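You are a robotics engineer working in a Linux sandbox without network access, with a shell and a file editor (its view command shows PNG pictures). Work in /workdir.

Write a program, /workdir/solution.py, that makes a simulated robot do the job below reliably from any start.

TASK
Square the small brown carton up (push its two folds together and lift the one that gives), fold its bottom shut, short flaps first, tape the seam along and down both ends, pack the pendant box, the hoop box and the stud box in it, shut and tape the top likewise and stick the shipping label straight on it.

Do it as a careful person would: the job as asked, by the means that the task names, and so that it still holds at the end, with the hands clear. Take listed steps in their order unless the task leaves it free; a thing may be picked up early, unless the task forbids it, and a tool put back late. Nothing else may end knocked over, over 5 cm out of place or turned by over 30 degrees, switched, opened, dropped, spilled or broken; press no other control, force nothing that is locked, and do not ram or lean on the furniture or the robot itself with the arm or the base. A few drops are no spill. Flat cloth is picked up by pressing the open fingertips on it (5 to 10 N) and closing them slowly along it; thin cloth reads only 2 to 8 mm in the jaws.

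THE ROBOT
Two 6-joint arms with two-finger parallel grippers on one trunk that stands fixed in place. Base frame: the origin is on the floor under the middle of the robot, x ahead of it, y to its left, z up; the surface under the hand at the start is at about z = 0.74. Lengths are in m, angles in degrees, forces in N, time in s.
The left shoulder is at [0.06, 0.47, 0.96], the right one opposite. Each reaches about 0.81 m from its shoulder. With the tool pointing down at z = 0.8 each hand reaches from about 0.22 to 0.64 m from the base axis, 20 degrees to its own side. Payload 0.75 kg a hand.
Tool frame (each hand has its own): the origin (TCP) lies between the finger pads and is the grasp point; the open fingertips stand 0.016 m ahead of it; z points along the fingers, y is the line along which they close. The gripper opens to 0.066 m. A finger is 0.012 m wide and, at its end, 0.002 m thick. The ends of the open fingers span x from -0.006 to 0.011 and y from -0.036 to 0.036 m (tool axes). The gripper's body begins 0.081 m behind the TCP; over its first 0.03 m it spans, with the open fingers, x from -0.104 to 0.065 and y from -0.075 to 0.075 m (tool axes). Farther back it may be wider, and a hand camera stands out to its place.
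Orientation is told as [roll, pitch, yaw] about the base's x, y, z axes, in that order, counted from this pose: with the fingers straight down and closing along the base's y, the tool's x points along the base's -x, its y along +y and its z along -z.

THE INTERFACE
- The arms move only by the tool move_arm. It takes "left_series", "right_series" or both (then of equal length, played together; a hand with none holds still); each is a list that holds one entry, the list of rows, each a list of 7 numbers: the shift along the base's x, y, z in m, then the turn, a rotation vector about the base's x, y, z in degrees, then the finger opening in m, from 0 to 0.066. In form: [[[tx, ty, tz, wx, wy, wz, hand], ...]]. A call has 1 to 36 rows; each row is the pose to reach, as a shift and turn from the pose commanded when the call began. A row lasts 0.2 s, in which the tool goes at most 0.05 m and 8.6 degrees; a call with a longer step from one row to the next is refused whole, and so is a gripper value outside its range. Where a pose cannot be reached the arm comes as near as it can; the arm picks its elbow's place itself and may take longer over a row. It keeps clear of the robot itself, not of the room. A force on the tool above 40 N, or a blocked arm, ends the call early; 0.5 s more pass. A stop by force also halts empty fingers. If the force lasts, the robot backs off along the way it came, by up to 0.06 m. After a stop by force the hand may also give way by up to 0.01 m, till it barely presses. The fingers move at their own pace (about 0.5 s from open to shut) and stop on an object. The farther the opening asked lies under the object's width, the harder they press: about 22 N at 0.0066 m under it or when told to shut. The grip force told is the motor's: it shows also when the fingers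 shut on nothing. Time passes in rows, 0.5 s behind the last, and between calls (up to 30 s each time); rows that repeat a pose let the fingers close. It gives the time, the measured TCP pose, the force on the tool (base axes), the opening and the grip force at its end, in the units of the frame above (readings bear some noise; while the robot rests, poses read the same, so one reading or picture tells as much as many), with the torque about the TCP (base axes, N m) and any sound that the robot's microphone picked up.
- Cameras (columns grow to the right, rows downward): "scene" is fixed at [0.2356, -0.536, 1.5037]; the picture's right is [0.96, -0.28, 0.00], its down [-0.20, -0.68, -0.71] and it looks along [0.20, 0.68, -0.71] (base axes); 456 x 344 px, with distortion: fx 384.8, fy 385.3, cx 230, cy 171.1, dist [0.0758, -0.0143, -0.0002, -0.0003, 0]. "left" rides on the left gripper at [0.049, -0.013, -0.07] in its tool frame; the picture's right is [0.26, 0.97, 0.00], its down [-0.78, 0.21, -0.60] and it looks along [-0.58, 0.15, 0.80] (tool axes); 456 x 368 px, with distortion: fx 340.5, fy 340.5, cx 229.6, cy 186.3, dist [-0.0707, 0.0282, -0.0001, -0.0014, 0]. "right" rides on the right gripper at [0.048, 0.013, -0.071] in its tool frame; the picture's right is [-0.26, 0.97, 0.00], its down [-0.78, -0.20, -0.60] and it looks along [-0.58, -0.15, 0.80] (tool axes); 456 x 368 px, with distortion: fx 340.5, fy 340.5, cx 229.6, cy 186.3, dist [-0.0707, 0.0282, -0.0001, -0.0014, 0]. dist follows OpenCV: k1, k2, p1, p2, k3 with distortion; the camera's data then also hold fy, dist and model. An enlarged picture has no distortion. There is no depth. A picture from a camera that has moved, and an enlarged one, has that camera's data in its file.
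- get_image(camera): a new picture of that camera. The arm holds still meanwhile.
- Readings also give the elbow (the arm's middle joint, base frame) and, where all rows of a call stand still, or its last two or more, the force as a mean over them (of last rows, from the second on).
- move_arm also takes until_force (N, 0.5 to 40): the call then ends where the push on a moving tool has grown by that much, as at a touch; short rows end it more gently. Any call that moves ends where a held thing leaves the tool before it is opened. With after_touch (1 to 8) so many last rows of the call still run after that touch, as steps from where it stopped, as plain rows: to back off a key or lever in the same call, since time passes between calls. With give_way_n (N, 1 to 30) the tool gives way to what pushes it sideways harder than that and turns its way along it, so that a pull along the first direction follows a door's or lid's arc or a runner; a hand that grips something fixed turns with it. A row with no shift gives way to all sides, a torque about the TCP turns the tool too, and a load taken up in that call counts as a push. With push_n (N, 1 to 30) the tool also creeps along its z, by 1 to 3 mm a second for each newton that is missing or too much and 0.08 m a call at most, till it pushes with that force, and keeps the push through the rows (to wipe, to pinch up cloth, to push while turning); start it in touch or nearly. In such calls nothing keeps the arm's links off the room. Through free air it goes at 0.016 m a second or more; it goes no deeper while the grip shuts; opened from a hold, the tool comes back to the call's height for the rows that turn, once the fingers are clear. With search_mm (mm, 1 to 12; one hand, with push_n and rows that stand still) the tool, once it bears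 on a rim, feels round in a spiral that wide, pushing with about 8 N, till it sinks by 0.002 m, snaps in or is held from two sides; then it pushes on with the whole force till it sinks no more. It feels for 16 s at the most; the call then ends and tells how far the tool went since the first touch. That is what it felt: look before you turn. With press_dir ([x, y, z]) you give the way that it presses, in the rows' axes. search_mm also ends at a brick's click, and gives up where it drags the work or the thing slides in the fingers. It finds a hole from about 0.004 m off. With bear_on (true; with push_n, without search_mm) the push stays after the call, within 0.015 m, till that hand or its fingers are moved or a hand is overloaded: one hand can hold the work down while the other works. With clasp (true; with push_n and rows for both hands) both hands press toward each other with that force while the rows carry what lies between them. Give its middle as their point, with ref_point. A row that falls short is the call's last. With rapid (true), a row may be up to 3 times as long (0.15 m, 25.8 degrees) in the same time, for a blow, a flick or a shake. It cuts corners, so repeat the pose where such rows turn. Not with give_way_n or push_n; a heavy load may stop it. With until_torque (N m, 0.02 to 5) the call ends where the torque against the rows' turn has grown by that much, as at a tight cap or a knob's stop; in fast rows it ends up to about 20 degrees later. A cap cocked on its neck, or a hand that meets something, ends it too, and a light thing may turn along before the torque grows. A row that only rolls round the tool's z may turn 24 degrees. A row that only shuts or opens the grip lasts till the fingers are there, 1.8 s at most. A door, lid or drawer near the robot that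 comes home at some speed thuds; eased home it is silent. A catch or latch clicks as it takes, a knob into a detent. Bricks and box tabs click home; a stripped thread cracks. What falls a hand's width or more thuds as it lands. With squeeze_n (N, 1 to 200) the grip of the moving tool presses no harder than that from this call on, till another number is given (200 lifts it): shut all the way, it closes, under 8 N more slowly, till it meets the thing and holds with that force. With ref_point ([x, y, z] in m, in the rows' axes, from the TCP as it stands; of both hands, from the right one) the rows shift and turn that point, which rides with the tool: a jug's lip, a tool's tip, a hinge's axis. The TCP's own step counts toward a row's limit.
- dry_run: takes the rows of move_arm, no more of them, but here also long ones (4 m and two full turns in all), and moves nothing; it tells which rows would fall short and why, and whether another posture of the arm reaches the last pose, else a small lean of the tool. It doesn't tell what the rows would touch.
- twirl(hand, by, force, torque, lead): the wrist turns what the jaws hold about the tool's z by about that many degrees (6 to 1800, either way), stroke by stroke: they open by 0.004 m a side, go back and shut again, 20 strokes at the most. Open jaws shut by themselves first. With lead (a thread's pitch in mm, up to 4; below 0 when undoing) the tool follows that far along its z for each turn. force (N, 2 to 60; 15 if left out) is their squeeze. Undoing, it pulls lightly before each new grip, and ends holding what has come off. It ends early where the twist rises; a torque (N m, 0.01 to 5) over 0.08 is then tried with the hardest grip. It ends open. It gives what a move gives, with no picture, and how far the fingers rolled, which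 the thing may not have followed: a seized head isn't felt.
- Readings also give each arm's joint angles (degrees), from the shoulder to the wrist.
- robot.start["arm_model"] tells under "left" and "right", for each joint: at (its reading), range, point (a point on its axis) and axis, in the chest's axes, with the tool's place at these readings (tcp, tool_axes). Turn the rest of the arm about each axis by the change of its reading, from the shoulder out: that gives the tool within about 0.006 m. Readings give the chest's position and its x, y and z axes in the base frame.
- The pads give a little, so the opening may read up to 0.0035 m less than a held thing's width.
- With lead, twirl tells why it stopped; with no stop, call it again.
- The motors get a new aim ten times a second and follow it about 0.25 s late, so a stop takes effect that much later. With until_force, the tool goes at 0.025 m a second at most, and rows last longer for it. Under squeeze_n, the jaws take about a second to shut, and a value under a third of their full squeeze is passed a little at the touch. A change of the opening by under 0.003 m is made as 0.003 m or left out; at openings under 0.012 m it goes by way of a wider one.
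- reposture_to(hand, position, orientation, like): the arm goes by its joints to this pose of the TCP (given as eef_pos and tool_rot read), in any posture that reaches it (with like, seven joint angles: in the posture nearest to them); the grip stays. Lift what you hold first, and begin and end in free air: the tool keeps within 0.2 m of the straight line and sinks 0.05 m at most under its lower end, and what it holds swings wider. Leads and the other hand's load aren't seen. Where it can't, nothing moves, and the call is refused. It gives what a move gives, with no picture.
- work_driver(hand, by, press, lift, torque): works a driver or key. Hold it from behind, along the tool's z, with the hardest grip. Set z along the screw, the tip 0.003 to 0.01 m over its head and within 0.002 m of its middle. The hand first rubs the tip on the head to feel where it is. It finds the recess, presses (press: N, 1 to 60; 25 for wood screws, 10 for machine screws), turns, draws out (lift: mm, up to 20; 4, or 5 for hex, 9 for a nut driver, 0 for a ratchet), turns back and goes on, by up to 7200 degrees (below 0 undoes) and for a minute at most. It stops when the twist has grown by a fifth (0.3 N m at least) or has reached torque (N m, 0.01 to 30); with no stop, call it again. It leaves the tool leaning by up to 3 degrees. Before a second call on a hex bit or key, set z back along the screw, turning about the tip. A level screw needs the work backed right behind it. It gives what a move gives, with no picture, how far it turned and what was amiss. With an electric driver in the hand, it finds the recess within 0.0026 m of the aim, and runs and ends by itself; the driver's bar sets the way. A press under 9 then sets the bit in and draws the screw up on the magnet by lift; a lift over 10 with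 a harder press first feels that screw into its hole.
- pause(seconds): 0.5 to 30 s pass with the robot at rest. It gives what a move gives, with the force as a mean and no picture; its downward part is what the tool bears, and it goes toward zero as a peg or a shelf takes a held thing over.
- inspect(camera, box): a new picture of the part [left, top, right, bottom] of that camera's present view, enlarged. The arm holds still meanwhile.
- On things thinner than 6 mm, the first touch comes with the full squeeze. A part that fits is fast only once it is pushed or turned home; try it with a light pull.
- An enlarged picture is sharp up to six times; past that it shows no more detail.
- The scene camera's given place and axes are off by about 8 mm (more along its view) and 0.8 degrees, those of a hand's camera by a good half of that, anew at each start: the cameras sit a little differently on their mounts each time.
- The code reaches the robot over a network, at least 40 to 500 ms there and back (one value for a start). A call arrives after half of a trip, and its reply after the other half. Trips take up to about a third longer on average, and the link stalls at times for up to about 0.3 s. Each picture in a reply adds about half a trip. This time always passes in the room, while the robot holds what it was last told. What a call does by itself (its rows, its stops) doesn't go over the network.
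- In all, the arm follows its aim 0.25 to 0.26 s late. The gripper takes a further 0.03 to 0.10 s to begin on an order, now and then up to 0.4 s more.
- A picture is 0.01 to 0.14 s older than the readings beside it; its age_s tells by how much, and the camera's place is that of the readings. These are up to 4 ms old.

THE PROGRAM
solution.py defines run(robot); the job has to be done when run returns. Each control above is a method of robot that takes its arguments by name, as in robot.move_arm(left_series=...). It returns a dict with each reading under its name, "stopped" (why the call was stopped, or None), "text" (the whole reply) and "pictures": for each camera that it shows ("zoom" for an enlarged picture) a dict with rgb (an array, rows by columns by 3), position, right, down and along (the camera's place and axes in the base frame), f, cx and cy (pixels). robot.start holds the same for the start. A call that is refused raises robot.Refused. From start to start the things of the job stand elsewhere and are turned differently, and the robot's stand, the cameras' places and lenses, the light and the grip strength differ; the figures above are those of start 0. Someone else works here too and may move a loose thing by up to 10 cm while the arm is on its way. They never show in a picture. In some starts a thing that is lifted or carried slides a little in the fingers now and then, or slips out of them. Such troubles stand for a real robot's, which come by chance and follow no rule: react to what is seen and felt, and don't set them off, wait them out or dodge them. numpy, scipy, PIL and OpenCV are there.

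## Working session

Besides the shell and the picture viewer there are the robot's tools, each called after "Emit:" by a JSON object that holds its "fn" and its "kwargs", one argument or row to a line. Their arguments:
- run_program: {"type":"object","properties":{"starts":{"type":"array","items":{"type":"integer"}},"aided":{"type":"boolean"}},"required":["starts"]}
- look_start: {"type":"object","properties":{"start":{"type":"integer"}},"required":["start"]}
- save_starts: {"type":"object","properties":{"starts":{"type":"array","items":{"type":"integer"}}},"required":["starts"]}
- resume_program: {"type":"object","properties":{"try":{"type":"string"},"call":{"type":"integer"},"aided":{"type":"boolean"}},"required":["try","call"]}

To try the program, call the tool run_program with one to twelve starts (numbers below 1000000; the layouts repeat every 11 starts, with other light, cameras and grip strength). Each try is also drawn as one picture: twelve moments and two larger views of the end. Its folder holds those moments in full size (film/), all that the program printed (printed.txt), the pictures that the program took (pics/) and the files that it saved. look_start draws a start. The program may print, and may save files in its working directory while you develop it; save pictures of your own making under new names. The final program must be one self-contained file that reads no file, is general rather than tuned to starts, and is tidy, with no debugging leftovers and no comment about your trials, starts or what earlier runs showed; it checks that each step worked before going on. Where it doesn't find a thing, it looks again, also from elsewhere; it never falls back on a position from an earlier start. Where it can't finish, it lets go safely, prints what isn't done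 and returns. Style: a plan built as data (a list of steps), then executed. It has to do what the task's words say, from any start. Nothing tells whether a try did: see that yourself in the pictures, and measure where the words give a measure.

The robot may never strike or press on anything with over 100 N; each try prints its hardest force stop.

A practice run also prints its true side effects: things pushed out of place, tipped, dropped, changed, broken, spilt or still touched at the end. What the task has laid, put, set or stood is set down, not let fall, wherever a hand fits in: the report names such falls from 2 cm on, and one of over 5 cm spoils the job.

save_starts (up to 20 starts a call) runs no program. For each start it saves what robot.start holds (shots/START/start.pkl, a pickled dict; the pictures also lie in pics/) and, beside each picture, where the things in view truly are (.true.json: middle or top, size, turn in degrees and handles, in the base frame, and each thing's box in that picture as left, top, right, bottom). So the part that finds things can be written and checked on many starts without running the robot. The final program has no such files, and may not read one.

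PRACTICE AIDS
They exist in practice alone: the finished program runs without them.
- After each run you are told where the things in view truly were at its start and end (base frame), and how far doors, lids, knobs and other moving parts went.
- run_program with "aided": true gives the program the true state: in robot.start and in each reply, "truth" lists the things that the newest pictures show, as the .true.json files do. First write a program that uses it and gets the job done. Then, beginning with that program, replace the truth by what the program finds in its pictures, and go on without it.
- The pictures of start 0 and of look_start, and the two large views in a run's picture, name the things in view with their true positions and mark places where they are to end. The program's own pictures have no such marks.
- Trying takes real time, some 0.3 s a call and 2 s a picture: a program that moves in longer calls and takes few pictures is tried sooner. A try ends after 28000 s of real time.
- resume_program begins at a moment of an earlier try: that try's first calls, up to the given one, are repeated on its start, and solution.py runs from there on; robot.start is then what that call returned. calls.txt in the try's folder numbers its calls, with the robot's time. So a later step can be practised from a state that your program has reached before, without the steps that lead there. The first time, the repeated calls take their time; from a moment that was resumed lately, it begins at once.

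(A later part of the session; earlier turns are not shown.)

Emit:
{"fn": "run_program", "kwargs": {
  "starts": [1105,1106,1107,1108,1109,1113]
}}

```text
start 1105: the program ran to its end; ended at 1455 s after 870 calls; force stops 0; side effects: none; picture: runs/179_start1105/film.png
truly, at the start (base frame, m): pendant box middle [0.284, -0.09, 0.757], turned -120.0 degrees; small brown carton inside top [0.28, 0.275, 0.818], turned -90.0 degrees; hoop box middle [0.411, -0.108, 0.757], turned -145.0 degrees; stud box middle [0.503, 0.13, 0.757], turned 129.0 degrees; shipping label middle [0.513, -0.05, 0.815], turned -90.0 degrees; small brown carton left top flap middle [0.4, 0.3, 0.748], turned to 0.0 degrees (shut 90.0, open 0.0); small brown carton front top flap middle [0.404, 0.275, 0.742], turned to 0.0 degrees (shut 90.0, open 0.0); label feeder middle [0.551, -0.05, 0.777], turned -90.0 degrees; small brown carton left wall middle [0.32, 0.3, 0.748], turned to 2.0 degrees (shut 90.0, open 0.0); small brown carton right top flap middle [0.4, 0.1, 0.744], turned to -0.0 degrees (shut 90.0, open 0.0); small brown carton back wall middle [0.32, 0.125, 0.751], turned to 178.0 degrees (shut 90.0, open 0.0); small brown carton back top flap middle [0.404, 0.125, 0.751], turned to 0.0 degrees (shut 90.0, open 0.0); leaflet middle [0.689, 0.28, 0.873], turned -90.0 degrees; small brown carton back bottom flap middle [0.236, 0.125, 0.751], turned to 0.0 degrees (shut 90.0, open 0.0); red tape gun middle [0.354, 0.504, 0.769], turned 10.0 degrees; small brown carton left bottom flap middle [0.24, 0.3, 0.748], turned to 0.0 degrees (shut 90.0, open 0.0)
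truly, at the end (base frame, m): small brown carton middle [0.476, 0.108, 0.787], turned -100.0 degrees; shipping label middle [0.363, 0.129, 0.835], turned -10.0 degrees; red tape gun middle [0.36, 0.509, 0.769], turned 16.0 degrees; small brown carton left wall middle [0.418, 0.222, 0.787], turned to 89.7 degrees (shut 90.0, open 0.0); small brown carton left top flap middle [0.411, 0.184, 0.829], turned to 90.0 degrees (shut 90.0, open 0.0); hook bar middle [0.447, -0.52, 0.748], turned -90.0 degrees; small brown carton back top flap middle [0.362, 0.128, 0.833], turned to 90.3 degrees (shut 90.0, open 0.0); small brown carton back wall middle [0.324, 0.135, 0.787], turned to 90.3 degrees (shut 90.0, open 0.0); small brown carton front top flap middle [0.438, 0.115, 0.833], turned to 90.2 degrees (shut 90.0, open 0.0)
truly, parts that move: small brown carton left top flap turns from 90 (shut) to 0 (open) degrees: 0 at the start, 0 to 95.2 on the way, 90 at the end; small brown carton front top flap turns from 90 (shut) to 0 (open) degrees: 0 at the start, -1.9 to 90.3 on the way, 90.2 at the end; small brown carton left wall turns from 90 (shut) to 0 (open) degrees: 2 at the start, 2 to 135 on the way, 89.7 at the end; small brown carton right top flap turns from 90 (shut) to 0 (open) degrees: -0 at the start, -0 to 95.2 on the way, 90 at the end; small brown carton back wall turns from 90 (shut) to 0 (open) degrees: 178 at the start, 45 to 178 on the way, 90.3 at the end; small brown carton back top flap turns from 90 (shut) to 0 (open) degrees: 0 at the start, -0.4 to 90.3 on the way, 90.3 at the end; small brown carton back bottom flap turns from 90 (shut) to 0 (open) degrees: 0 at the start, 0 to 90.3 on the way, 90 at the end; small brown carton left bottom flap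 turns from 90 (shut) to 0 (open) degrees: 0 at the start, 0 to 94.1 on the way, 89.7 at the end

start 1106: the program ran to its end; ended at 1484 s after 863 calls; force stops 0; side effects: none; picture: runs/179_start1106/film.png
truly, at the start (base frame, m): small brown carton middle [0.503, 0.249, 0.742], turned -84.0 degrees; pendant box middle [0.326, -0.148, 0.757], turned -89.0 degrees; small brown carton inside top [0.464, 0.245, 0.818], turned -84.0 degrees; hoop box middle [0.521, -0.03, 0.757], turned 5.0 degrees; stud box middle [0.41, -0.189, 0.757], turned -104.0 degrees; shipping label middle [0.622, -0.084, 0.815], turned -106.0 degrees; small brown carton left bottom flap middle [0.421, 0.266, 0.748], turned to 0.0 degrees (shut 90.0, open 0.0); small brown carton front bottom flap middle [0.42, 0.241, 0.742], turned to 0.0 degrees (shut 90.0, open 0.0); small brown carton back bottom flap middle [0.434, 0.091, 0.751], turned to 0.0 degrees (shut 90.0, open 0.0); small brown carton left wall middle [0.501, 0.274, 0.748], turned to 2.0 degrees (shut 90.0, open 0.0); small brown carton right bottom flap middle [0.441, 0.067, 0.744], turned to -0.0 degrees (shut 90.0, open 0.0); small brown carton back wall middle [0.518, 0.099, 0.751], turned to 178.0 degrees (shut 90.0, open 0.0); small brown carton left top flap middle [0.58, 0.281, 0.748], turned to 0.0 degrees (shut 90.0, open 0.0); small brown carton front top flap middle [0.587, 0.257, 0.742], turned to 0.0 degrees (shut 90.0, open 0.0); small brown carton back top flap middle [0.601, 0.108, 0.751], turned to 0.0 degrees (shut 90.0, open 0.0); black fan pendant middle [0.555, -0.315, 0.77], turned -90.0 degrees
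truly, at the end (base frame, m): small brown carton middle [0.478, 0.114, 0.787], turned -100.0 degrees; shipping label middle [0.366, 0.134, 0.835], turned -11.0 degrees; red tape gun middle [0.461, 0.51, 0.769], turned 15.0 degrees; small brown carton left wall middle [0.42, 0.227, 0.787], turned to 89.7 degrees (shut 90.0, open 0.0); small brown carton left top flap middle [0.413, 0.189, 0.829], turned to 89.9 degrees (shut 90.0, open 0.0); small brown carton back top flap middle [0.364, 0.133, 0.833], turned to 90.2 degrees (shut 90.0, open 0.0); small brown carton back wall middle [0.327, 0.139, 0.787], turned to 90.4 degrees (shut 90.0, open 0.0); small brown carton front top flap middle [0.441, 0.12, 0.833], turned to 90.1 degrees (shut 90.0, open 0.0)
truly, parts that move: small brown carton left bottom flap turns from 90 (shut) to 0 (open) degrees: 0 at the start, 0 to 95.1 on the way, 89.7 at the end; small brown carton front bottom flap turns from 90 (shut) to 0 (open) degrees: 0 at the start, 0 to 90.3 on the way, 90 at the end; small brown carton back bottom flap turns from 90 (shut) to 0 (open) degrees: 0 at the start, 0 to 90.3 on the way, 90 at the end; small brown carton left wall turns from 90 (shut) to 0 (open) degrees: 2 at the start, 2 to 135 on the way, 89.7 at the end; small brown carton right bottom flap turns from 90 (shut) to 0 (open) degrees: -0 at the start, -0 to 95.3 on the way, 89.7 at the end; small brown carton back wall turns from 90 (shut) to 0 (open) degrees: 178 at the start, 45 to 178 on the way, 90.4 at the end; small brown carton left top flap turns from 90 (shut) to 0 (open) degrees: 0 at the start, 0 to 95 on the way, 89.9 at the end; small brown carton front top flap turns from 90 (shut) to 0 (open) degrees: 0 at the start,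 -0.6 to 90.3 on the way, 90.1 at the end

start 1107: the program ran to its end; ended at 1260 s after 867 calls; force stops 0; side effects: none; picture: runs/179_start1107/film.png
truly, at the start (base frame, m): pendant box middle [0.26, -0.044, 0.757], turned 0.0 degrees; small brown carton inside top [0.33, 0.275, 0.818], turned -90.0 degrees; hoop box middle [0.549, 0.082, 0.757], turned -180.0 degrees; stud box middle [0.413, -0.146, 0.757], turned 34.0 degrees; shipping label middle [0.563, -0.05, 0.815], turned -90.0 degrees; small brown carton right wall middle [0.37, 0.1, 0.744], turned to 2.0 degrees (shut 90.0, open 0.0); small brown carton back wall middle [0.37, 0.125, 0.751], turned to 178.0 degrees (shut 90.0, open 0.0); small brown carton left wall middle [0.37, 0.3, 0.748], turned to 2.0 degrees (shut 90.0, open 0.0); small brown carton right bottom flap middle [0.29, 0.1, 0.744], turned to -0.0 degrees (shut 90.0, open 0.0); small brown carton left bottom flap middle [0.29, 0.3, 0.748], turned to 0.0 degrees (shut 90.0, open 0.0); small brown carton back bottom flap middle [0.286, 0.125, 0.751], turned to 0.0 degrees (shut 90.0, open 0.0); small brown carton front bottom flap middle [0.286, 0.275, 0.742], turned to 0.0 degrees (shut 90.0, open 0.0); small brown carton right top flap middle [0.45, 0.1, 0.744], turned to -0.0 degrees (shut 90.0, open 0.0); small brown carton left top flap middle [0.45, 0.3, 0.748], turned to 0.0 degrees (shut 90.0, open 0.0); small brown carton back top flap middle [0.454, 0.125, 0.751], turned to 0.0 degrees (shut 90.0, open 0.0); small brown carton front top flap middle [0.454, 0.275, 0.742], turned to 0.0 degrees (shut 90.0, open 0.0)
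truly, at the end (base frame, m): small brown carton middle [0.468, 0.112, 0.787], turned -100.0 degrees; shipping label middle [0.356, 0.132, 0.835], turned -10.0 degrees; red tape gun middle [0.412, 0.507, 0.769], turned 17.0 degrees; small brown carton left wall middle [0.411, 0.226, 0.787], turned to 89.7 degrees (shut 90.0, open 0.0); small brown carton left top flap middle [0.404, 0.188, 0.829], turned to 90.0 degrees (shut 90.0, open 0.0); small brown carton back top flap middle [0.355, 0.132, 0.833], turned to 90.3 degrees (shut 90.0, open 0.0); small brown carton back wall middle [0.317, 0.139, 0.787], turned to 90.3 degrees (shut 90.0, open 0.0); hook bar middle [0.497, -0.52, 0.748], turned -90.0 degrees; small brown carton front top flap middle [0.431, 0.119, 0.833], turned to 90.2 degrees (shut 90.0, open 0.0)
truly, parts that move: small brown carton right wall turns from 90 (shut) to 0 (open) degrees: 2 at the start, 2 to 135 on the way, 89.7 at the end; small brown carton back wall turns from 90 (shut) to 0 (open) degrees: 178 at the start, 45 to 178 on the way, 90.3 at the end; small brown carton left wall turns from 90 (shut) to 0 (open) degrees: 2 at the start, 2 to 135 on the way, 89.7 at the end; small brown carton right bottom flap turns from 90 (shut) to 0 (open) degrees: -0 at the start, -0 to 94.6 on the way, 89.7 at the end; small brown carton left bottom flap turns from 90 (shut) to 0 (open) degrees: 0 at the start, 0 to 98.7 on the way, 89.7 at the end; small brown carton back bottom flap turns from 90 (shut) to 0 (open) degrees: 0 at the start, 0 to 90.3 on the way, 90 at the end; small brown carton front bottom flap turns from 90 (shut) to 0 (open) degrees: 0 at the start, 0 to 90.3 on the way, 90 at the end; small brown carton right top flap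 turns from 90 (shut) to 0 (open) degrees: -0 at the start, -0 to 96.9 on the way, 90 at the end

start 1108: the program ran to its end; ended at 1402 s after 967 calls; force stops 0; side effects: none; picture: runs/179_start1108/film.png
truly, at the start (base frame, m): small brown carton middle [0.394, 0.352, 0.742], turned -97.0 degrees; pendant box middle [0.268, 0.061, 0.757], turned 78.0 degrees; small brown carton inside top [0.355, 0.357, 0.818], turned -97.0 degrees; hoop box middle [0.376, -0.038, 0.757], turned 11.0 degrees; shipping label middle [0.581, 0.043, 0.815], turned -86.0 degrees; small brown carton left bottom flap middle [0.318, 0.386, 0.748], turned to 0.0 degrees (shut 90.0, open 0.0); small brown carton left wall middle [0.397, 0.377, 0.748], turned to 2.0 degrees (shut 90.0, open 0.0); small brown carton front bottom flap middle [0.311, 0.362, 0.742], turned to 0.0 degrees (shut 90.0, open 0.0); small brown carton left top flap middle [0.477, 0.368, 0.748], turned to 0.0 degrees (shut 90.0, open 0.0); small brown carton front top flap middle [0.478, 0.342, 0.742], turned to 0.0 degrees (shut 90.0, open 0.0); red tape gun middle [0.404, 0.654, 0.769], turned 10.0 degrees; small brown carton right bottom flap middle [0.295, 0.188, 0.744], turned to -0.0 degrees (shut 90.0, open 0.0); small brown carton right wall middle [0.374, 0.178, 0.744], turned to 2.0 degrees (shut 90.0, open 0.0); small brown carton back bottom flap middle [0.294, 0.213, 0.751], turned to 0.0 degrees (shut 90.0, open 0.0); black fan pendant middle [0.505, -0.165, 0.77], turned -90.0 degrees; small brown carton back wall middle [0.377, 0.203, 0.751], turned to 178.0 degrees (shut 90.0, open 0.0)
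truly, at the end (base frame, m): small brown carton middle [0.42, 0.207, 0.787], turned -90.0 degrees; shipping label middle [0.303, 0.21, 0.835], turned 2.0 degrees; small brown carton left top flap middle [0.344, 0.27, 0.829], turned to 89.7 degrees (shut 90.0, open 0.0); small brown carton left wall middle [0.343, 0.309, 0.787], turned to 89.6 degrees (shut 90.0, open 0.0); small brown carton back top flap middle [0.305, 0.206, 0.833], turned to 90.1 degrees (shut 90.0, open 0.0); small brown carton back wall middle [0.267, 0.206, 0.787], turned to 90.4 degrees (shut 90.0, open 0.0); small brown carton front top flap middle [0.382, 0.207, 0.833], turned to 90.0 degrees (shut 90.0, open 0.0); red tape gun middle [0.413, 0.654, 0.769], turned 10.0 degrees; small brown carton right top flap middle [0.343, 0.143, 0.829], turned to 89.7 degrees (shut 90.0, open 0.0); small brown carton right bottom flap middle [0.343, 0.143, 0.745], turned to 89.7 degrees (shut 90.0, open 0.0); small brown carton right wall middle [0.343, 0.105, 0.787], turned to 89.6 degrees (shut 90.0, open 0.0)
truly, parts that move: small brown carton left bottom flap turns from 90 (shut) to 0 (open) degrees: 0 at the start, 0 to 95.2 on the way, 89.7 at the end; small brown carton left wall turns from 90 (shut) to 0 (open) degrees: 2 at the start, 2 to 135 on the way, 89.6 at the end; small brown carton front bottom flap turns from 90 (shut) to 0 (open) degrees: 0 at the start, -0.6 to 90.3 on the way, 90 at the end; small brown carton left top flap turns from 90 (shut) to 0 (open) degrees: 0 at the start, 0 to 94.7 on the way, 89.7 at the end; small brown carton front top flap turns from 90 (shut) to 0 (open) degrees: 0 at the start, -0.6 to 90.3 on the way, 90 at the end; small brown carton right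 bottom flap turns from 90 (shut) to 0 (open) degrees: -0 at the start, -0 to 94.8 on the way, 89.7 at the end; small brown carton right wall turns from 90 (shut) to 0 (open) degrees: 2 at the start, 2 to 135 on the way, 89.6 at the end; small brown carton back bottom flap turns from 90 (shut) to 0 (open) degrees: 0 at the start, -0.2 to 90.3 on the way, 90 at the end

start 1109: the program ran to its end; ended at 1348 s after 856 calls; force stops 0; side effects: none; picture: runs/179_start1109/film.png
truly, at the start (base frame, m): pendant box middle [0.392, 0.043, 0.757], turned -158.0 degrees; small brown carton inside top [0.349, 0.346, 0.819], turned -92.0 degrees; hoop box middle [0.362, -0.093, 0.757], turned 152.0 degrees; stud box middle [0.539, -0.011, 0.757], turned 48.0 degrees; shipping label middle [0.658, 0.084, 0.815], turned -90.0 degrees; small brown carton left wall middle [0.389, 0.37, 0.748], turned to 2.0 degrees (shut 90.0, open 0.0); small brown carton left bottom flap middle [0.31, 0.372, 0.748], turned to 0.0 degrees (shut 90.0, open 0.0); small brown carton left top flap middle [0.469, 0.368, 0.748], turned to 0.0 degrees (shut 90.0, open 0.0); small brown carton front bottom flap middle [0.305, 0.347, 0.742], turned to -0.0 degrees (shut 90.0, open 0.0); small brown carton front top flap middle [0.473, 0.342, 0.742], turned to -0.0 degrees (shut 90.0, open 0.0); red tape gun middle [0.454, 0.604, 0.769], turned 10.0 degrees; small brown carton back wall middle [0.385, 0.195, 0.751], turned to 178.0 degrees (shut 90.0, open 0.0); small brown carton back bottom flap middle [0.301, 0.197, 0.751], turned to 0.0 degrees (shut 90.0, open 0.0); small brown carton back top flap middle [0.469, 0.193, 0.751], turned to 0.0 degrees (shut 90.0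, open 0.0); small brown carton right wall middle [0.384, 0.169, 0.744], turned to 2.0 degrees (shut 90.0, open 0.0); small brown carton right bottom flap middle [0.304, 0.172, 0.744], turned to -0.0 degrees (shut 90.0, open 0.0)
truly, at the end (base frame, m): shipping label middle [0.294, -0.063, 0.835], turned 179.0 degrees; red tape gun middle [0.472, 0.602, 0.769], turned 1.0 degrees
truly, parts that move: small brown carton left wall turns from 90 (shut) to 0 (open) degrees: 2 at the start, 2 to 135 on the way, 89.7 at the end; small brown carton left bottom flap turns from 90 (shut) to 0 (open) degrees: 0 at the start, 0 to 94.6 on the way, 89.7 at the end; small brown carton left top flap turns from 90 (shut) to 0 (open) degrees: 0 at the start, 0 to 94.4 on the way, 89.9 at the end; small brown carton front bottom flap turns from 90 (shut) to 0 (open) degrees: -0 at the start, -0 to 90.3 on the way, 90 at the end; small brown carton front top flap turns from 90 (shut) to 0 (open) degrees: -0 at the start, -1.6 to 90.3 on the way, 90.1 at the end; small brown carton back wall turns from 90 (shut) to 0 (open) degrees: 178 at the start, 45 to 178 on the way, 90.3 at the end; small brown carton back bottom flap turns from 90 (shut) to 0 (open) degrees: 0 at the start, 0 to 90.3 on the way, 90 at the end; small brown carton back top flap turns from 90 (shut) to 0 (open) degrees: 0 at the start, -0.4 to 90.3 on the way, 90.2 at the end

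start 1113: the program ran to its end; ended at 1382 s after 870 calls; force stops 0; side effects: none; picture: runs/179_start1113/film.png
truly, at the start (base frame, m): small brown carton middle [0.449, 0.245, 0.742], turned -64.0 degrees; pendant box middle [0.477, -0.168, 0.757], turned 6.0 degrees; small brown carton inside top [0.413, 0.228, 0.819], turned -64.0 degrees; hoop box middle [0.354, 0.016, 0.757], turned -90.0 degrees; stud box middle [0.539, -0.058, 0.757], turned -76.0 degrees; shipping label middle [0.619, -0.081, 0.815], turned -91.0 degrees; small brown carton left bottom flap middle [0.366, 0.233, 0.748], turned to 0.0 degrees (shut 90.0, open 0.0); small brown carton front bottom flap middle [0.373, 0.209, 0.742], turned to -0.0 degrees (shut 90.0, open 0.0); small brown carton left wall middle [0.438, 0.268, 0.748], turned to 2.0 degrees (shut 90.0, open 0.0); small brown carton back bottom flap middle [0.438, 0.074, 0.751], turned to 0.0 degrees (shut 90.0, open 0.0); small brown carton left top flap middle [0.51, 0.303, 0.748], turned to 0.0 degrees (shut 90.0, open 0.0); small brown carton front top flap middle [0.524, 0.282, 0.742], turned to -0.0 degrees (shut 90.0, open 0.0); small brown carton back wall middle [0.514, 0.11, 0.751], turned to 178.0 degrees (shut 90.0, open 0.0); small brown carton right bottom flap middle [0.453, 0.053, 0.744], turned to -0.0 degrees (shut 90.0, open 0.0); small brown carton back top flap middle [0.589, 0.147, 0.751], turned to 0.0 degrees (shut 90.0, open 0.0); hook bar middle [0.597, -0.52, 0.748], turned -90.0 degrees
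truly, at the end (base frame, m): small brown carton middle [0.494, 0.1, 0.787], turned -101.0 degrees; shipping label middle [0.382, 0.121, 0.835], turned -12.0 degrees; red tape gun middle [0.504, 0.505, 0.769], turned 16.0 degrees; small brown carton left wall middle [0.439, 0.215, 0.787], turned to 89.6 degrees (shut 90.0, open 0.0); small brown carton left top flap middle [0.432, 0.177, 0.829], turned to 89.9 degrees (shut 90.0, open 0.0); small brown carton back top flap middle [0.381, 0.122, 0.833], turned to 90.2 degrees (shut 90.0, open 0.0); small brown carton back wall middle [0.343, 0.13, 0.787], turned to 90.4 degrees (shut 90.0, open 0.0)
truly, parts that move: small brown carton left bottom flap turns from 90 (shut) to 0 (open) degrees: 0 at the start, 0 to 93.8 on the way, 89.7 at the end; small brown carton front bottom flap turns from 90 (shut) to 0 (open) degrees: -0 at the start, -0 to 90.3 on the way, 90 at the end; small brown carton left wall turns from 90 (shut) to 0 (open) degrees: 2 at the start, 2 to 135 on the way, 89.6 at the end; small brown carton back bottom flap turns from 90 (shut) to 0 (open) degrees: 0 at the start, -0.3 to 90.3 on the way, 90 at the end; small brown carton left top flap turns from 90 (shut) to 0 (open) degrees: 0 at the start, 0 to 96.5 on the way, 89.9 at the end; small brown carton front top flap turns from 90 (shut) to 0 (open) degrees: -0 at the start, -0.9 to 90.3 on the way, 90.2 at the end; small brown carton back wall turns from 90 (shut) to 0 (open) degrees: 178 at the start, 45 to 178 on the way, 90.4 at the end; small brown carton right bottom flap turns from 90 (shut) to 0 (open) degrees: -0 at the start, -0 to 93.7 on the way, 89.7 at the end
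```

```bash
cd /workdir && python3 dev/judge.py '179_*'; tail -n 8 runs/179_*/printed.txt | cut -c1-200
```

```text
==> runs/179_start1105/printed.txt <==

==> runs/179_start1106/printed.txt <==

==> runs/179_start1107/printed.txt <==

==> runs/179_start1108/printed.txt <==

==> runs/179_start1109/printed.txt <==

==> runs/179_start1113/printed.txt <==
```

View /workdir/pics/m.png

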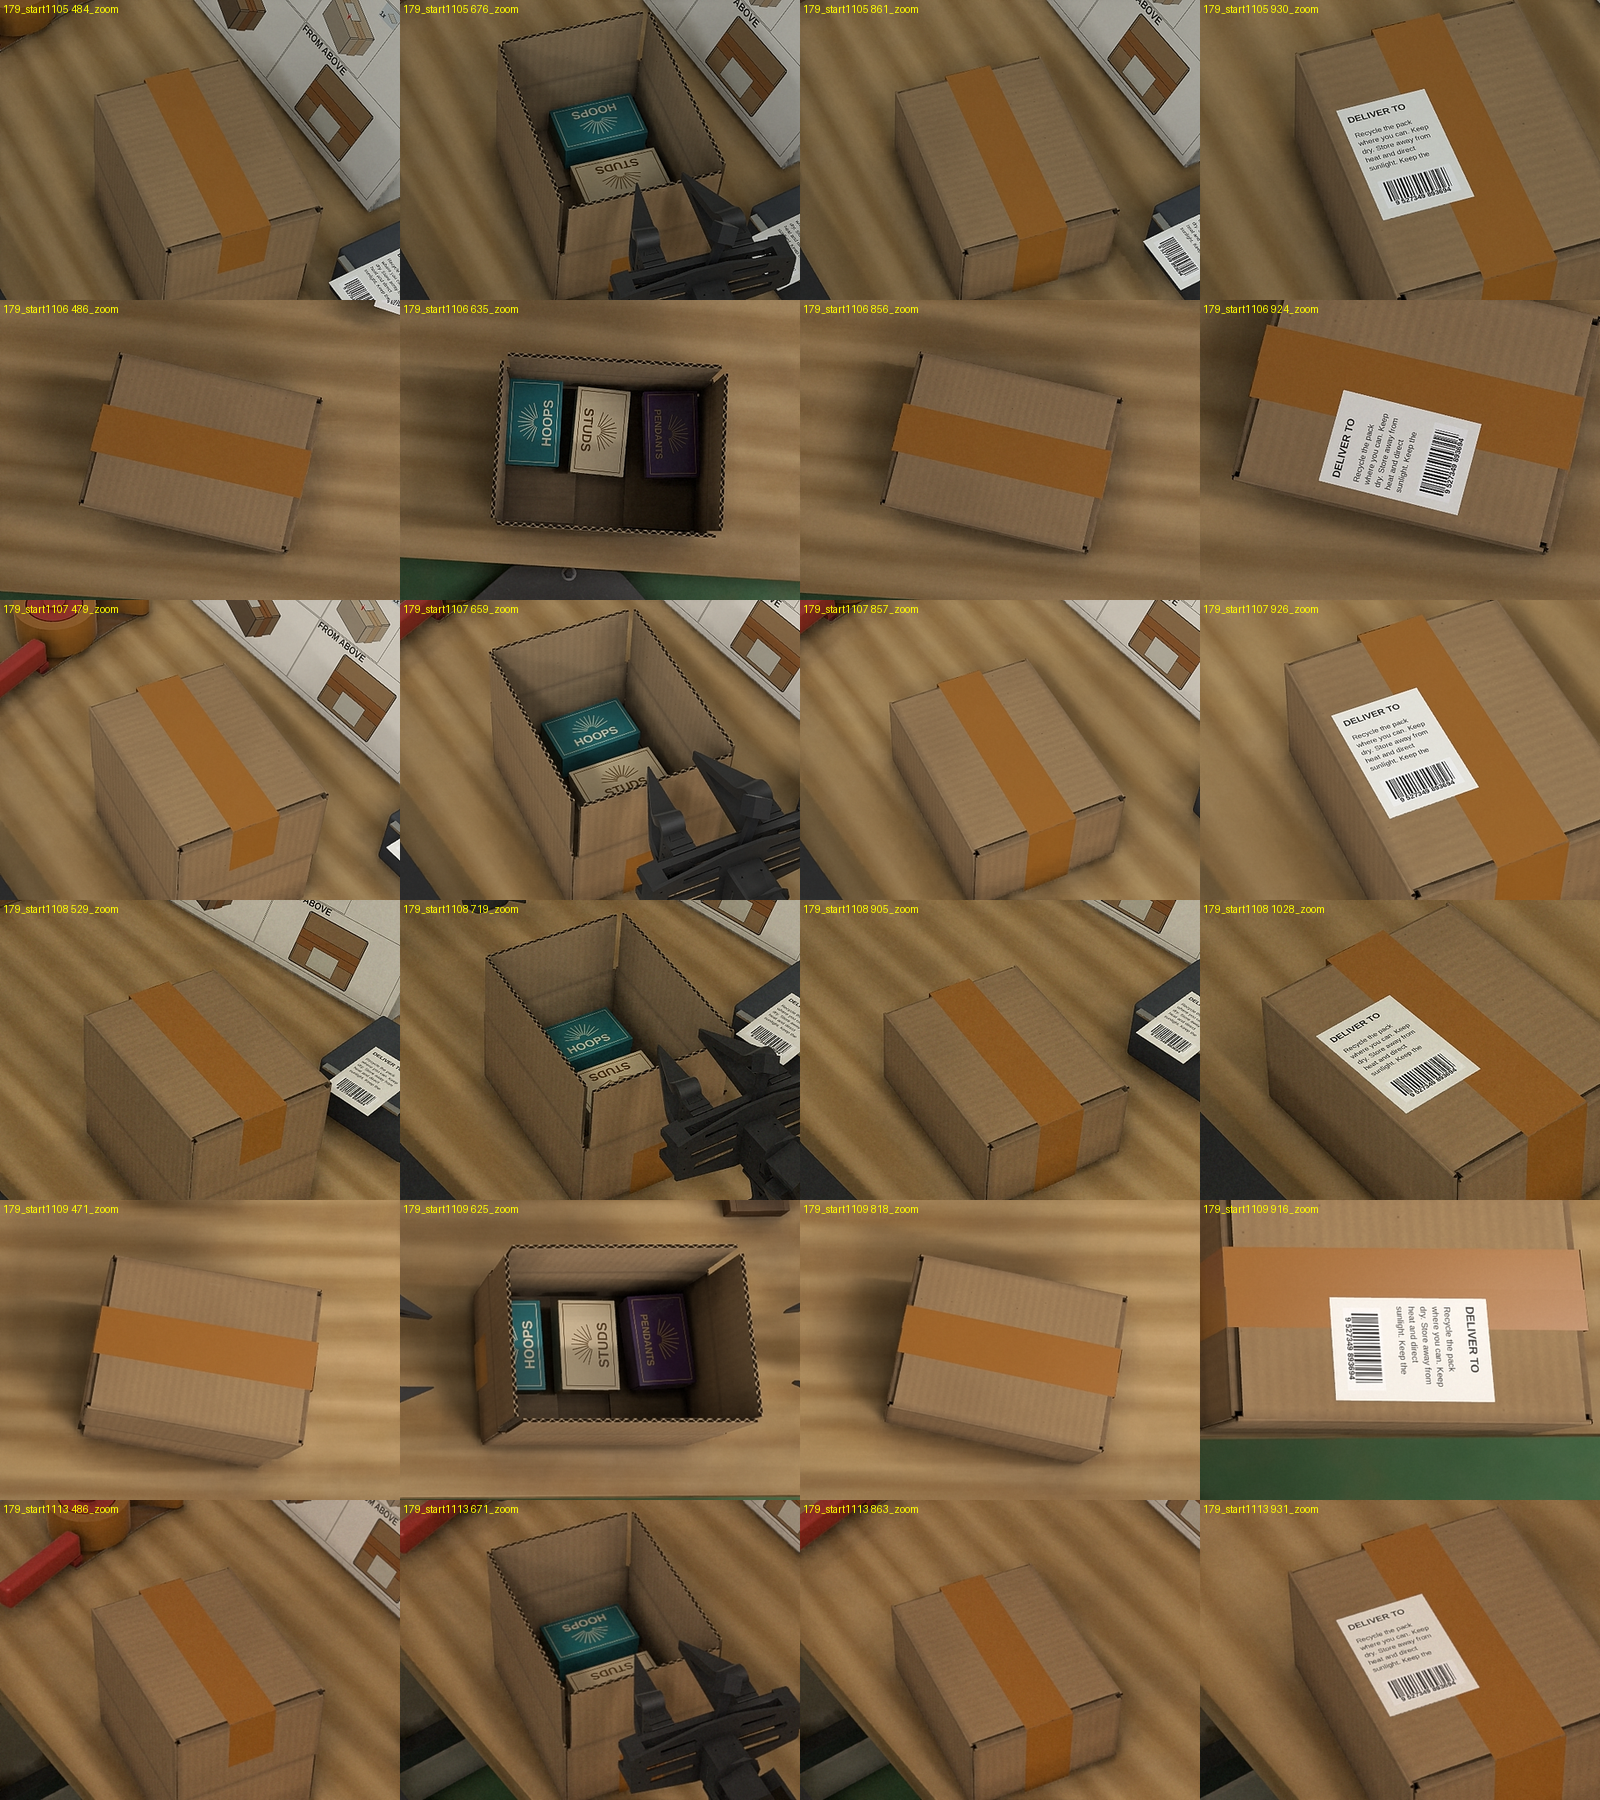

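Emit:
{"fn": "run_program", "kwargs": {
  "starts": [1104,1110,1111,1112,1114]
}}

```text
start 1104: the program ran to its end; ended at 1307 s after 883 calls; force stops 0; side effects: none; picture: runs/180_start1104/film.png
truly, at the start (base frame, m): pendant box middle [0.44, 0.081, 0.757], turned 13.0 degrees; small brown carton inside top [0.391, 0.392, 0.818], turned -127.0 degrees; hoop box middle [0.287, -0.03, 0.757], turned 49.0 degrees; stud box middle [0.482, -0.109, 0.757], turned 145.0 degrees; shipping label middle [0.594, 0.053, 0.815], turned -101.0 degrees; small brown carton left bottom flap middle [0.374, 0.436, 0.748], turned to 0.0 degrees (shut 90.0, open 0.0); small brown carton left wall middle [0.438, 0.388, 0.748], turned to 2.0 degrees (shut 90.0, open 0.0); small brown carton front bottom flap middle [0.356, 0.418, 0.742], turned to 0.0 degrees (shut 90.0, open 0.0); small brown carton left top flap middle [0.502, 0.341, 0.748], turned to 0.0 degrees (shut 90.0, open 0.0); small brown carton front top flap middle [0.49, 0.318, 0.742], turned to 0.0 degrees (shut 90.0, open 0.0); red tape gun middle [0.404, 0.604, 0.769], turned 10.0 degrees; small brown carton back bottom flap middle [0.266, 0.298, 0.751], turned to 0.0 degrees (shut 90.0, open 0.0); small brown carton back wall middle [0.334, 0.248, 0.751], turned to 178.0 degrees (shut 90.0, open 0.0); small brown carton right wall middle [0.318, 0.228, 0.744], turned to 2.0 degrees (shut 90.0, open 0.0); small brown carton back top flap middle [0.401, 0.198, 0.751], turned to 0.0 degrees (shut 90.0, open 0.0); small brown carton right top flap middle [0.383, 0.18, 0.744], turned to -0.0 degrees (shut 90.0, open 0.0)
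truly, at the end (base frame, m): small brown carton middle [0.478, -0.088, 0.787], turned -90.0 degrees; shipping label middle [0.364, -0.086, 0.835], turned 179.0 degrees; red tape gun middle [0.406, 0.601, 0.769], turned 4.0 degrees
truly, parts that move: small brown carton left bottom flap turns from 90 (shut) to 0 (open) degrees: 0 at the start, 0 to 96.7 on the way, 89.7 at the end; small brown carton left wall turns from 90 (shut) to 0 (open) degrees: 2 at the start, 2 to 135 on the way, 89.7 at the end; small brown carton front bottom flap turns from 90 (shut) to 0 (open) degrees: 0 at the start, 0 to 90.3 on the way, 90 at the end; small brown carton left top flap turns from 90 (shut) to 0 (open) degrees: 0 at the start, 0 to 98 on the way, 89.9 at the end; small brown carton front top flap turns from 90 (shut) to 0 (open) degrees: 0 at the start, -1.7 to 90.3 on the way, 90.1 at the end; small brown carton back bottom flap turns from 90 (shut) to 0 (open) degrees: 0 at the start, 0 to 90.3 on the way, 90 at the end; small brown carton back wall turns from 90 (shut) to 0 (open) degrees: 178 at the start, 45 to 178 on the way, 90.3 at the end; small brown carton right wall turns from 90 (shut) to 0 (open) degrees: 2 at the start, 2 to 135 on the way, 89.7 at the end

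start 1110: the program ran to its end; ended at 1387 s after 878 calls; force stops 0; side effects: none; picture: runs/180_start1110/film.png
truly, at the start (base frame, m): pendant box middle [0.347, 0.066, 0.757], turned 19.0 degrees; small brown carton inside top [0.286, 0.181, 0.819], turned 8.0 degrees; hoop box middle [0.242, -0.111, 0.757], turned -96.0 degrees; stud box middle [0.395, -0.042, 0.757], turned -25.0 degrees; shipping label middle [0.57, -0.018, 0.815], turned -106.0 degrees; small brown carton back top flap middle [0.416, 0.324, 0.751], turned to 0.0 degrees (shut 90.0, open 0.0); small brown carton back wall middle [0.428, 0.241, 0.751], turned to 178.0 degrees (shut 90.0, open 0.0); small brown carton back bottom flap middle [0.44, 0.158, 0.751], turned to 0.0 degrees (shut 90.0, open 0.0); small brown carton front top flap middle [0.268, 0.303, 0.742], turned to -0.0 degrees (shut 90.0, open 0.0); black fan pendant middle [0.455, -0.315, 0.77], turned -90.0 degrees; small brown carton left top flap middle [0.244, 0.295, 0.748], turned to 0.0 degrees (shut 90.0, open 0.0); leaflet middle [0.687, 0.31, 0.873], turned -95.0 degrees; red tape gun middle [0.354, 0.504, 0.769], turned 10.0 degrees; small brown carton left wall middle [0.255, 0.216, 0.748], turned to 2.0 degrees (shut 90.0, open 0.0); small brown carton left bottom flap middle [0.266, 0.137, 0.748], turned to 0.0 degrees (shut 90.0, open 0.0); small brown carton front bottom flap middle [0.292, 0.137, 0.742], turned to -0.0 degrees (shut 90.0, open 0.0)
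truly, at the end (base frame, m): small brown carton middle [0.451, -0.151, 0.787], turned -91.0 degrees; shipping label middle [0.336, -0.149, 0.835], turned 178.0 degrees; red tape gun middle [0.354, 0.508, 0.769], turned 16.0 degrees; hook bar middle [0.447, -0.52, 0.748], turned -90.0 degrees
truly, parts that move: small brown carton back top flap turns from 90 (shut) to 0 (open) degrees: 0 at the start, -2.1 to 90.3 on the way, 90.2 at the end; small brown carton back wall turns from 90 (shut) to 0 (open) degrees: 178 at the start, 45 to 178 on the way, 90.3 at the end; small brown carton back bottom flap turns from 90 (shut) to 0 (open) degrees: 0 at the start, -1.1 to 90.3 on the way, 90 at the end; small brown carton front top flap turns from 90 (shut) to 0 (open) degrees: -0 at the start, -0.4 to 90.3 on the way, 90.1 at the end; small brown carton left top flap turns from 90 (shut) to 0 (open) degrees: 0 at the start, 0 to 93.5 on the way, 89.9 at the end; small brown carton left wall turns from 90 (shut) to 0 (open) degrees: 2 at the start, 2 to 135 on the way, 89.7 at the end; small brown carton left bottom flap turns from 90 (shut) to 0 (open) degrees: 0 at the start, 0 to 95.1 on the way, 89.7 at the end; small brown carton front bottom flap turns from 90 (shut) to 0 (open) degrees: -0 at the start, -0 to 90.3 on the way, 90 at the end

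start 1111: the program ran to its end; ended at 1184 s after 836 calls; force stops 0; side effects: none; picture: runs/180_start1111/film.png
truly, at the start (base frame, m): pendant box middle [0.341, -0.163, 0.757], turned 95.0 degrees; small brown carton inside top [0.482, 0.287, 0.818], turned -123.0 degrees; hoop box middle [0.337, -0.034, 0.757], turned -151.0 degrees; stud box middle [0.439, -0.15, 0.757], turned 72.0 degrees; shipping label middle [0.536, -0.062, 0.815], turned -85.0 degrees; small brown carton back bottom flap middle [0.364, 0.185, 0.751], turned to 0.0 degrees (shut 90.0, open 0.0); small brown carton back wall middle [0.434, 0.14, 0.751], turned to 178.0 degrees (shut 90.0, open 0.0); small brown carton right wall middle [0.421, 0.119, 0.744], turned to 2.0 degrees (shut 90.0, open 0.0); label feeder middle [0.574, -0.058, 0.777], turned -85.0 degrees; small brown carton right top flap middle [0.488, 0.076, 0.744], turned to -0.0 degrees (shut 90.0, open 0.0); small brown carton back top flap middle [0.505, 0.095, 0.751], turned to 0.0 degrees (shut 90.0, open 0.0); small brown carton front bottom flap middle [0.445, 0.311, 0.742], turned to 0.0 degrees (shut 90.0, open 0.0); small brown carton left bottom flap middle [0.462, 0.33, 0.748], turned to 0.0 degrees (shut 90.0, open 0.0); black fan pendant middle [0.555, -0.315, 0.77], turned -90.0 degrees; small brown carton left wall middle [0.529, 0.287, 0.748], turned to 2.0 degrees (shut 90.0, open 0.0); gold fan pendant middle [0.591, -0.315, 0.77], turned -90.0 degrees
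truly, at the end (base frame, m): small brown carton middle [0.459, 0.105, 0.787], turned -100.0 degrees; shipping label middle [0.347, 0.122, 0.835], turned -10.0 degrees; red tape gun middle [0.462, 0.5, 0.769], turned 17.0 degrees; small brown carton left wall middle [0.401, 0.218, 0.787], turned to 89.8 degrees (shut 90.0, open 0.0); small brown carton left top flap middle [0.395, 0.181, 0.829], turned to 89.9 degrees (shut 90.0, open 0.0); small brown carton back top flap middle [0.345, 0.125, 0.833], turned to 90.2 degrees (shut 90.0, open 0.0); small brown carton back wall middle [0.308, 0.132, 0.787], turned to 90.2 degrees (shut 90.0, open 0.0); small brown carton front top flap middle [0.422, 0.112, 0.833], turned to 90.2 degrees (shut 90.0, open 0.0)
truly, parts that move: small brown carton back bottom flap turns from 90 (shut) to 0 (open) degrees: 0 at the start, -0.2 to 90.3 on the way, 90 at the end; small brown carton back wall turns from 90 (shut) to 0 (open) degrees: 178 at the start, 45 to 178 on the way, 90.2 at the end; small brown carton right wall turns from 90 (shut) to 0 (open) degrees: 2 at the start, 2 to 135 on the way, 89.8 at the end; small brown carton right top flap turns from 90 (shut) to 0 (open) degrees: -0 at the start, -0 to 95 on the way, 89.9 at the end; small brown carton back top flap turns from 90 (shut) to 0 (open) degrees: 0 at the start, -0.6 to 90.3 on the way, 90.2 at the end; small brown carton front bottom flap turns from 90 (shut) to 0 (open) degrees: 0 at the start, -0.2 to 90.3 on the way, 90 at the end; small brown carton left bottom flap turns from 90 (shut) to 0 (open) degrees: 0 at the start, 0 to 96.3 on the way, 89.7 at the end; small brown carton left wall turns from 90 (shut) to 0 (open) degrees: 2 at the start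, 2 to 135 on the way, 89.8 at the end

start 1112: the program ran to its end; ended at 1396 s after 810 calls; force stops 0; side effects: none; picture: runs/180_start1112/film.png
truly, at the start (base frame, m): pendant box middle [0.272, -0.022, 0.757], turned 99.0 degrees; small brown carton inside top [0.376, 0.25, 0.818], turned -82.0 degrees; hoop box middle [0.381, -0.129, 0.757], turned -95.0 degrees; stud box middle [0.269, -0.157, 0.757], turned 151.0 degrees; shipping label middle [0.536, -0.104, 0.815], turned -77.0 degrees; small brown carton right bottom flap middle [0.362, 0.071, 0.744], turned to -0.0 degrees (shut 90.0, open 0.0); small brown carton back bottom flap middle [0.354, 0.095, 0.751], turned to 0.0 degrees (shut 90.0, open 0.0); small brown carton left bottom flap middle [0.332, 0.269, 0.748], turned to 0.0 degrees (shut 90.0, open 0.0); small brown carton front bottom flap middle [0.332, 0.243, 0.742], turned to 0.0 degrees (shut 90.0, open 0.0); small brown carton left wall middle [0.412, 0.28, 0.748], turned to 2.0 degrees (shut 90.0, open 0.0); label feeder middle [0.573, -0.095, 0.777], turned -77.0 degrees; small brown carton right wall middle [0.441, 0.082, 0.744], turned to 2.0 degrees (shut 90.0, open 0.0); small brown carton back wall middle [0.437, 0.107, 0.751], turned to 178.0 degrees (shut 90.0, open 0.0); small brown carton left top flap middle [0.491, 0.292, 0.748], turned to 0.0 degrees (shut 90.0, open 0.0); small brown carton front top flap middle [0.498, 0.268, 0.742], turned to 0.0 degrees (shut 90.0, open 0.0); small brown carton back top flap middle [0.52, 0.12, 0.751], turned to 0.0 degrees (shut 90.0, open 0.0)
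truly, at the end (base frame, m): small brown carton middle [0.462, 0.105, 0.787], turned -102.0 degrees; shipping label middle [0.348, 0.128, 0.835], turned -11.0 degrees; red tape gun middle [0.412, 0.503, 0.769], turned 15.0 degrees; small brown carton left wall middle [0.407, 0.219, 0.787], turned to 89.5 degrees (shut 90.0, open 0.0); small brown carton left top flap middle [0.399, 0.182, 0.829], turned to 90.0 degrees (shut 90.0, open 0.0); small brown carton back top flap middle [0.348, 0.127, 0.833], turned to 90.3 degrees (shut 90.0, open 0.0); small brown carton back wall middle [0.311, 0.135, 0.787], turned to 90.5 degrees (shut 90.0, open 0.0); hook bar middle [0.497, -0.52, 0.748], turned -90.0 degrees; small brown carton front top flap middle [0.424, 0.112, 0.833], turned to 90.2 degrees (shut 90.0, open 0.0)
truly, parts that move: small brown carton right bottom flap turns from 90 (shut) to 0 (open) degrees: -0 at the start, -0 to 95.6 on the way, 89.7 at the end; small brown carton back bottom flap turns from 90 (shut) to 0 (open) degrees: 0 at the start, 0 to 90.3 on the way, 90 at the end; small brown carton left bottom flap turns from 90 (shut) to 0 (open) degrees: 0 at the start, 0 to 95.9 on the way, 89.7 at the end; small brown carton front bottom flap turns from 90 (shut) to 0 (open) degrees: 0 at the start, 0 to 90.3 on the way, 90 at the end; small brown carton left wall turns from 90 (shut) to 0 (open) degrees: 2 at the start, 2 to 135 on the way, 89.5 at the end; small brown carton right wall turns from 90 (shut) to 0 (open) degrees: 2 at the start, 2 to 135 on the way, 89.5 at the end; small brown carton back wall turns from 90 (shut) to 0 (open) degrees: 178 at the start, 45 to 178 on the way, 90.5 at the end; small brown carton left top flap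 turns from 90 (shut) to 0 (open) degrees: 0 at the start, 0 to 93.6 on the way, 90 at the end

start 1114: the program ran to its end; ended at 1323 s after 887 calls; force stops 0; side effects: none; picture: runs/180_start1114/film.png
truly, at the start (base frame, m): pendant box middle [0.304, -0.074, 0.757], turned 21.0 degrees; small brown carton inside top [0.486, 0.291, 0.819], turned -127.0 degrees; hoop box middle [0.433, -0.074, 0.757], turned -76.0 degrees; stud box middle [0.525, -0.069, 0.757], turned 97.0 degrees; shipping label middle [0.609, -0.041, 0.815], turned -96.0 degrees; small brown carton back bottom flap middle [0.36, 0.198, 0.751], turned to 0.0 degrees (shut 90.0, open 0.0); small brown carton back wall middle [0.427, 0.147, 0.751], turned to 178.0 degrees (shut 90.0, open 0.0); small brown carton front bottom flap middle [0.45, 0.317, 0.742], turned to -0.0 degrees (shut 90.0, open 0.0); small brown carton left bottom flap middle [0.469, 0.335, 0.748], turned to 0.0 degrees (shut 90.0, open 0.0); small brown carton right wall middle [0.412, 0.127, 0.744], turned to 2.0 degrees (shut 90.0, open 0.0); small brown carton left wall middle [0.532, 0.287, 0.748], turned to 2.0 degrees (shut 90.0, open 0.0); small brown carton back top flap middle [0.494, 0.097, 0.751], turned to 0.0 degrees (shut 90.0, open 0.0); small brown carton right top flap middle [0.476, 0.079, 0.744], turned to -0.0 degrees (shut 90.0, open 0.0); small brown carton front top flap middle [0.584, 0.217, 0.742], turned to -0.0 degrees (shut 90.0, open 0.0); small brown carton left top flap middle [0.596, 0.239, 0.748], turned to 0.0 degrees (shut 90.0, open 0.0); red tape gun middle [0.454, 0.504, 0.769], turned 10.0 degrees
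truly, at the end (base frame, m): small brown carton middle [0.465, 0.114, 0.787], turned -91.0 degrees; shipping label middle [0.349, 0.113, 0.835], turned 1.0 degrees; red tape gun middle [0.465, 0.502, 0.769], turned 16.0 degrees; small brown carton left wall middle [0.39, 0.217, 0.787], turned to 89.6 degrees (shut 90.0, open 0.0); small brown carton left top flap middle [0.39, 0.178, 0.829], turned to 89.9 degrees (shut 90.0, open 0.0); small brown carton back top flap middle [0.35, 0.115, 0.833], turned to 90.2 degrees (shut 90.0, open 0.0); small brown carton back wall middle [0.312, 0.116, 0.787], turned to 90.4 degrees (shut 90.0, open 0.0); small brown carton front top flap middle [0.427, 0.115, 0.833], turned to 90.1 degrees (shut 90.0, open 0.0)
truly, parts that move: small brown carton back bottom flap turns from 90 (shut) to 0 (open) degrees: 0 at the start, -0.2 to 90.3 on the way, 90 at the end; small brown carton back wall turns from 90 (shut) to 0 (open) degrees: 178 at the start, 45 to 178 on the way, 90.4 at the end; small brown carton front bottom flap turns from 90 (shut) to 0 (open) degrees: -0 at the start, -0.8 to 90.3 on the way, 90 at the end; small brown carton left bottom flap turns from 90 (shut) to 0 (open) degrees: 0 at the start, 0 to 94.8 on the way, 89.7 at the end; small brown carton right wall turns from 90 (shut) to 0 (open) degrees: 2 at the start, 2 to 135 on the way, 89.6 at the end; small brown carton left wall turns from 90 (shut) to 0 (open) degrees: 2 at the start, 2 to 135 on the way, 89.6 at the end; small brown carton back top flap turns from 90 (shut) to 0 (open) degrees: 0 at the start, -1.9 to 90.3 on the way, 90.2 at the end; small brown carton right top flap turns from 90 (shut) to 0 (open) degrees: -0 at the start,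 -0 to 95.1 on the way, 89.9 at the end
```

```bash
cd /workdir && python3 dev/judge.py '180_*'; tail -n 8 runs/180_*/printed.txt | cut -c1-200
```

```text
==> runs/180_start1104/printed.txt <==

==> runs/180_start1110/printed.txt <==

==> runs/180_start1111/printed.txt <==

==> runs/180_start1112/printed.txt <==

==> runs/180_start1114/printed.txt <==
```

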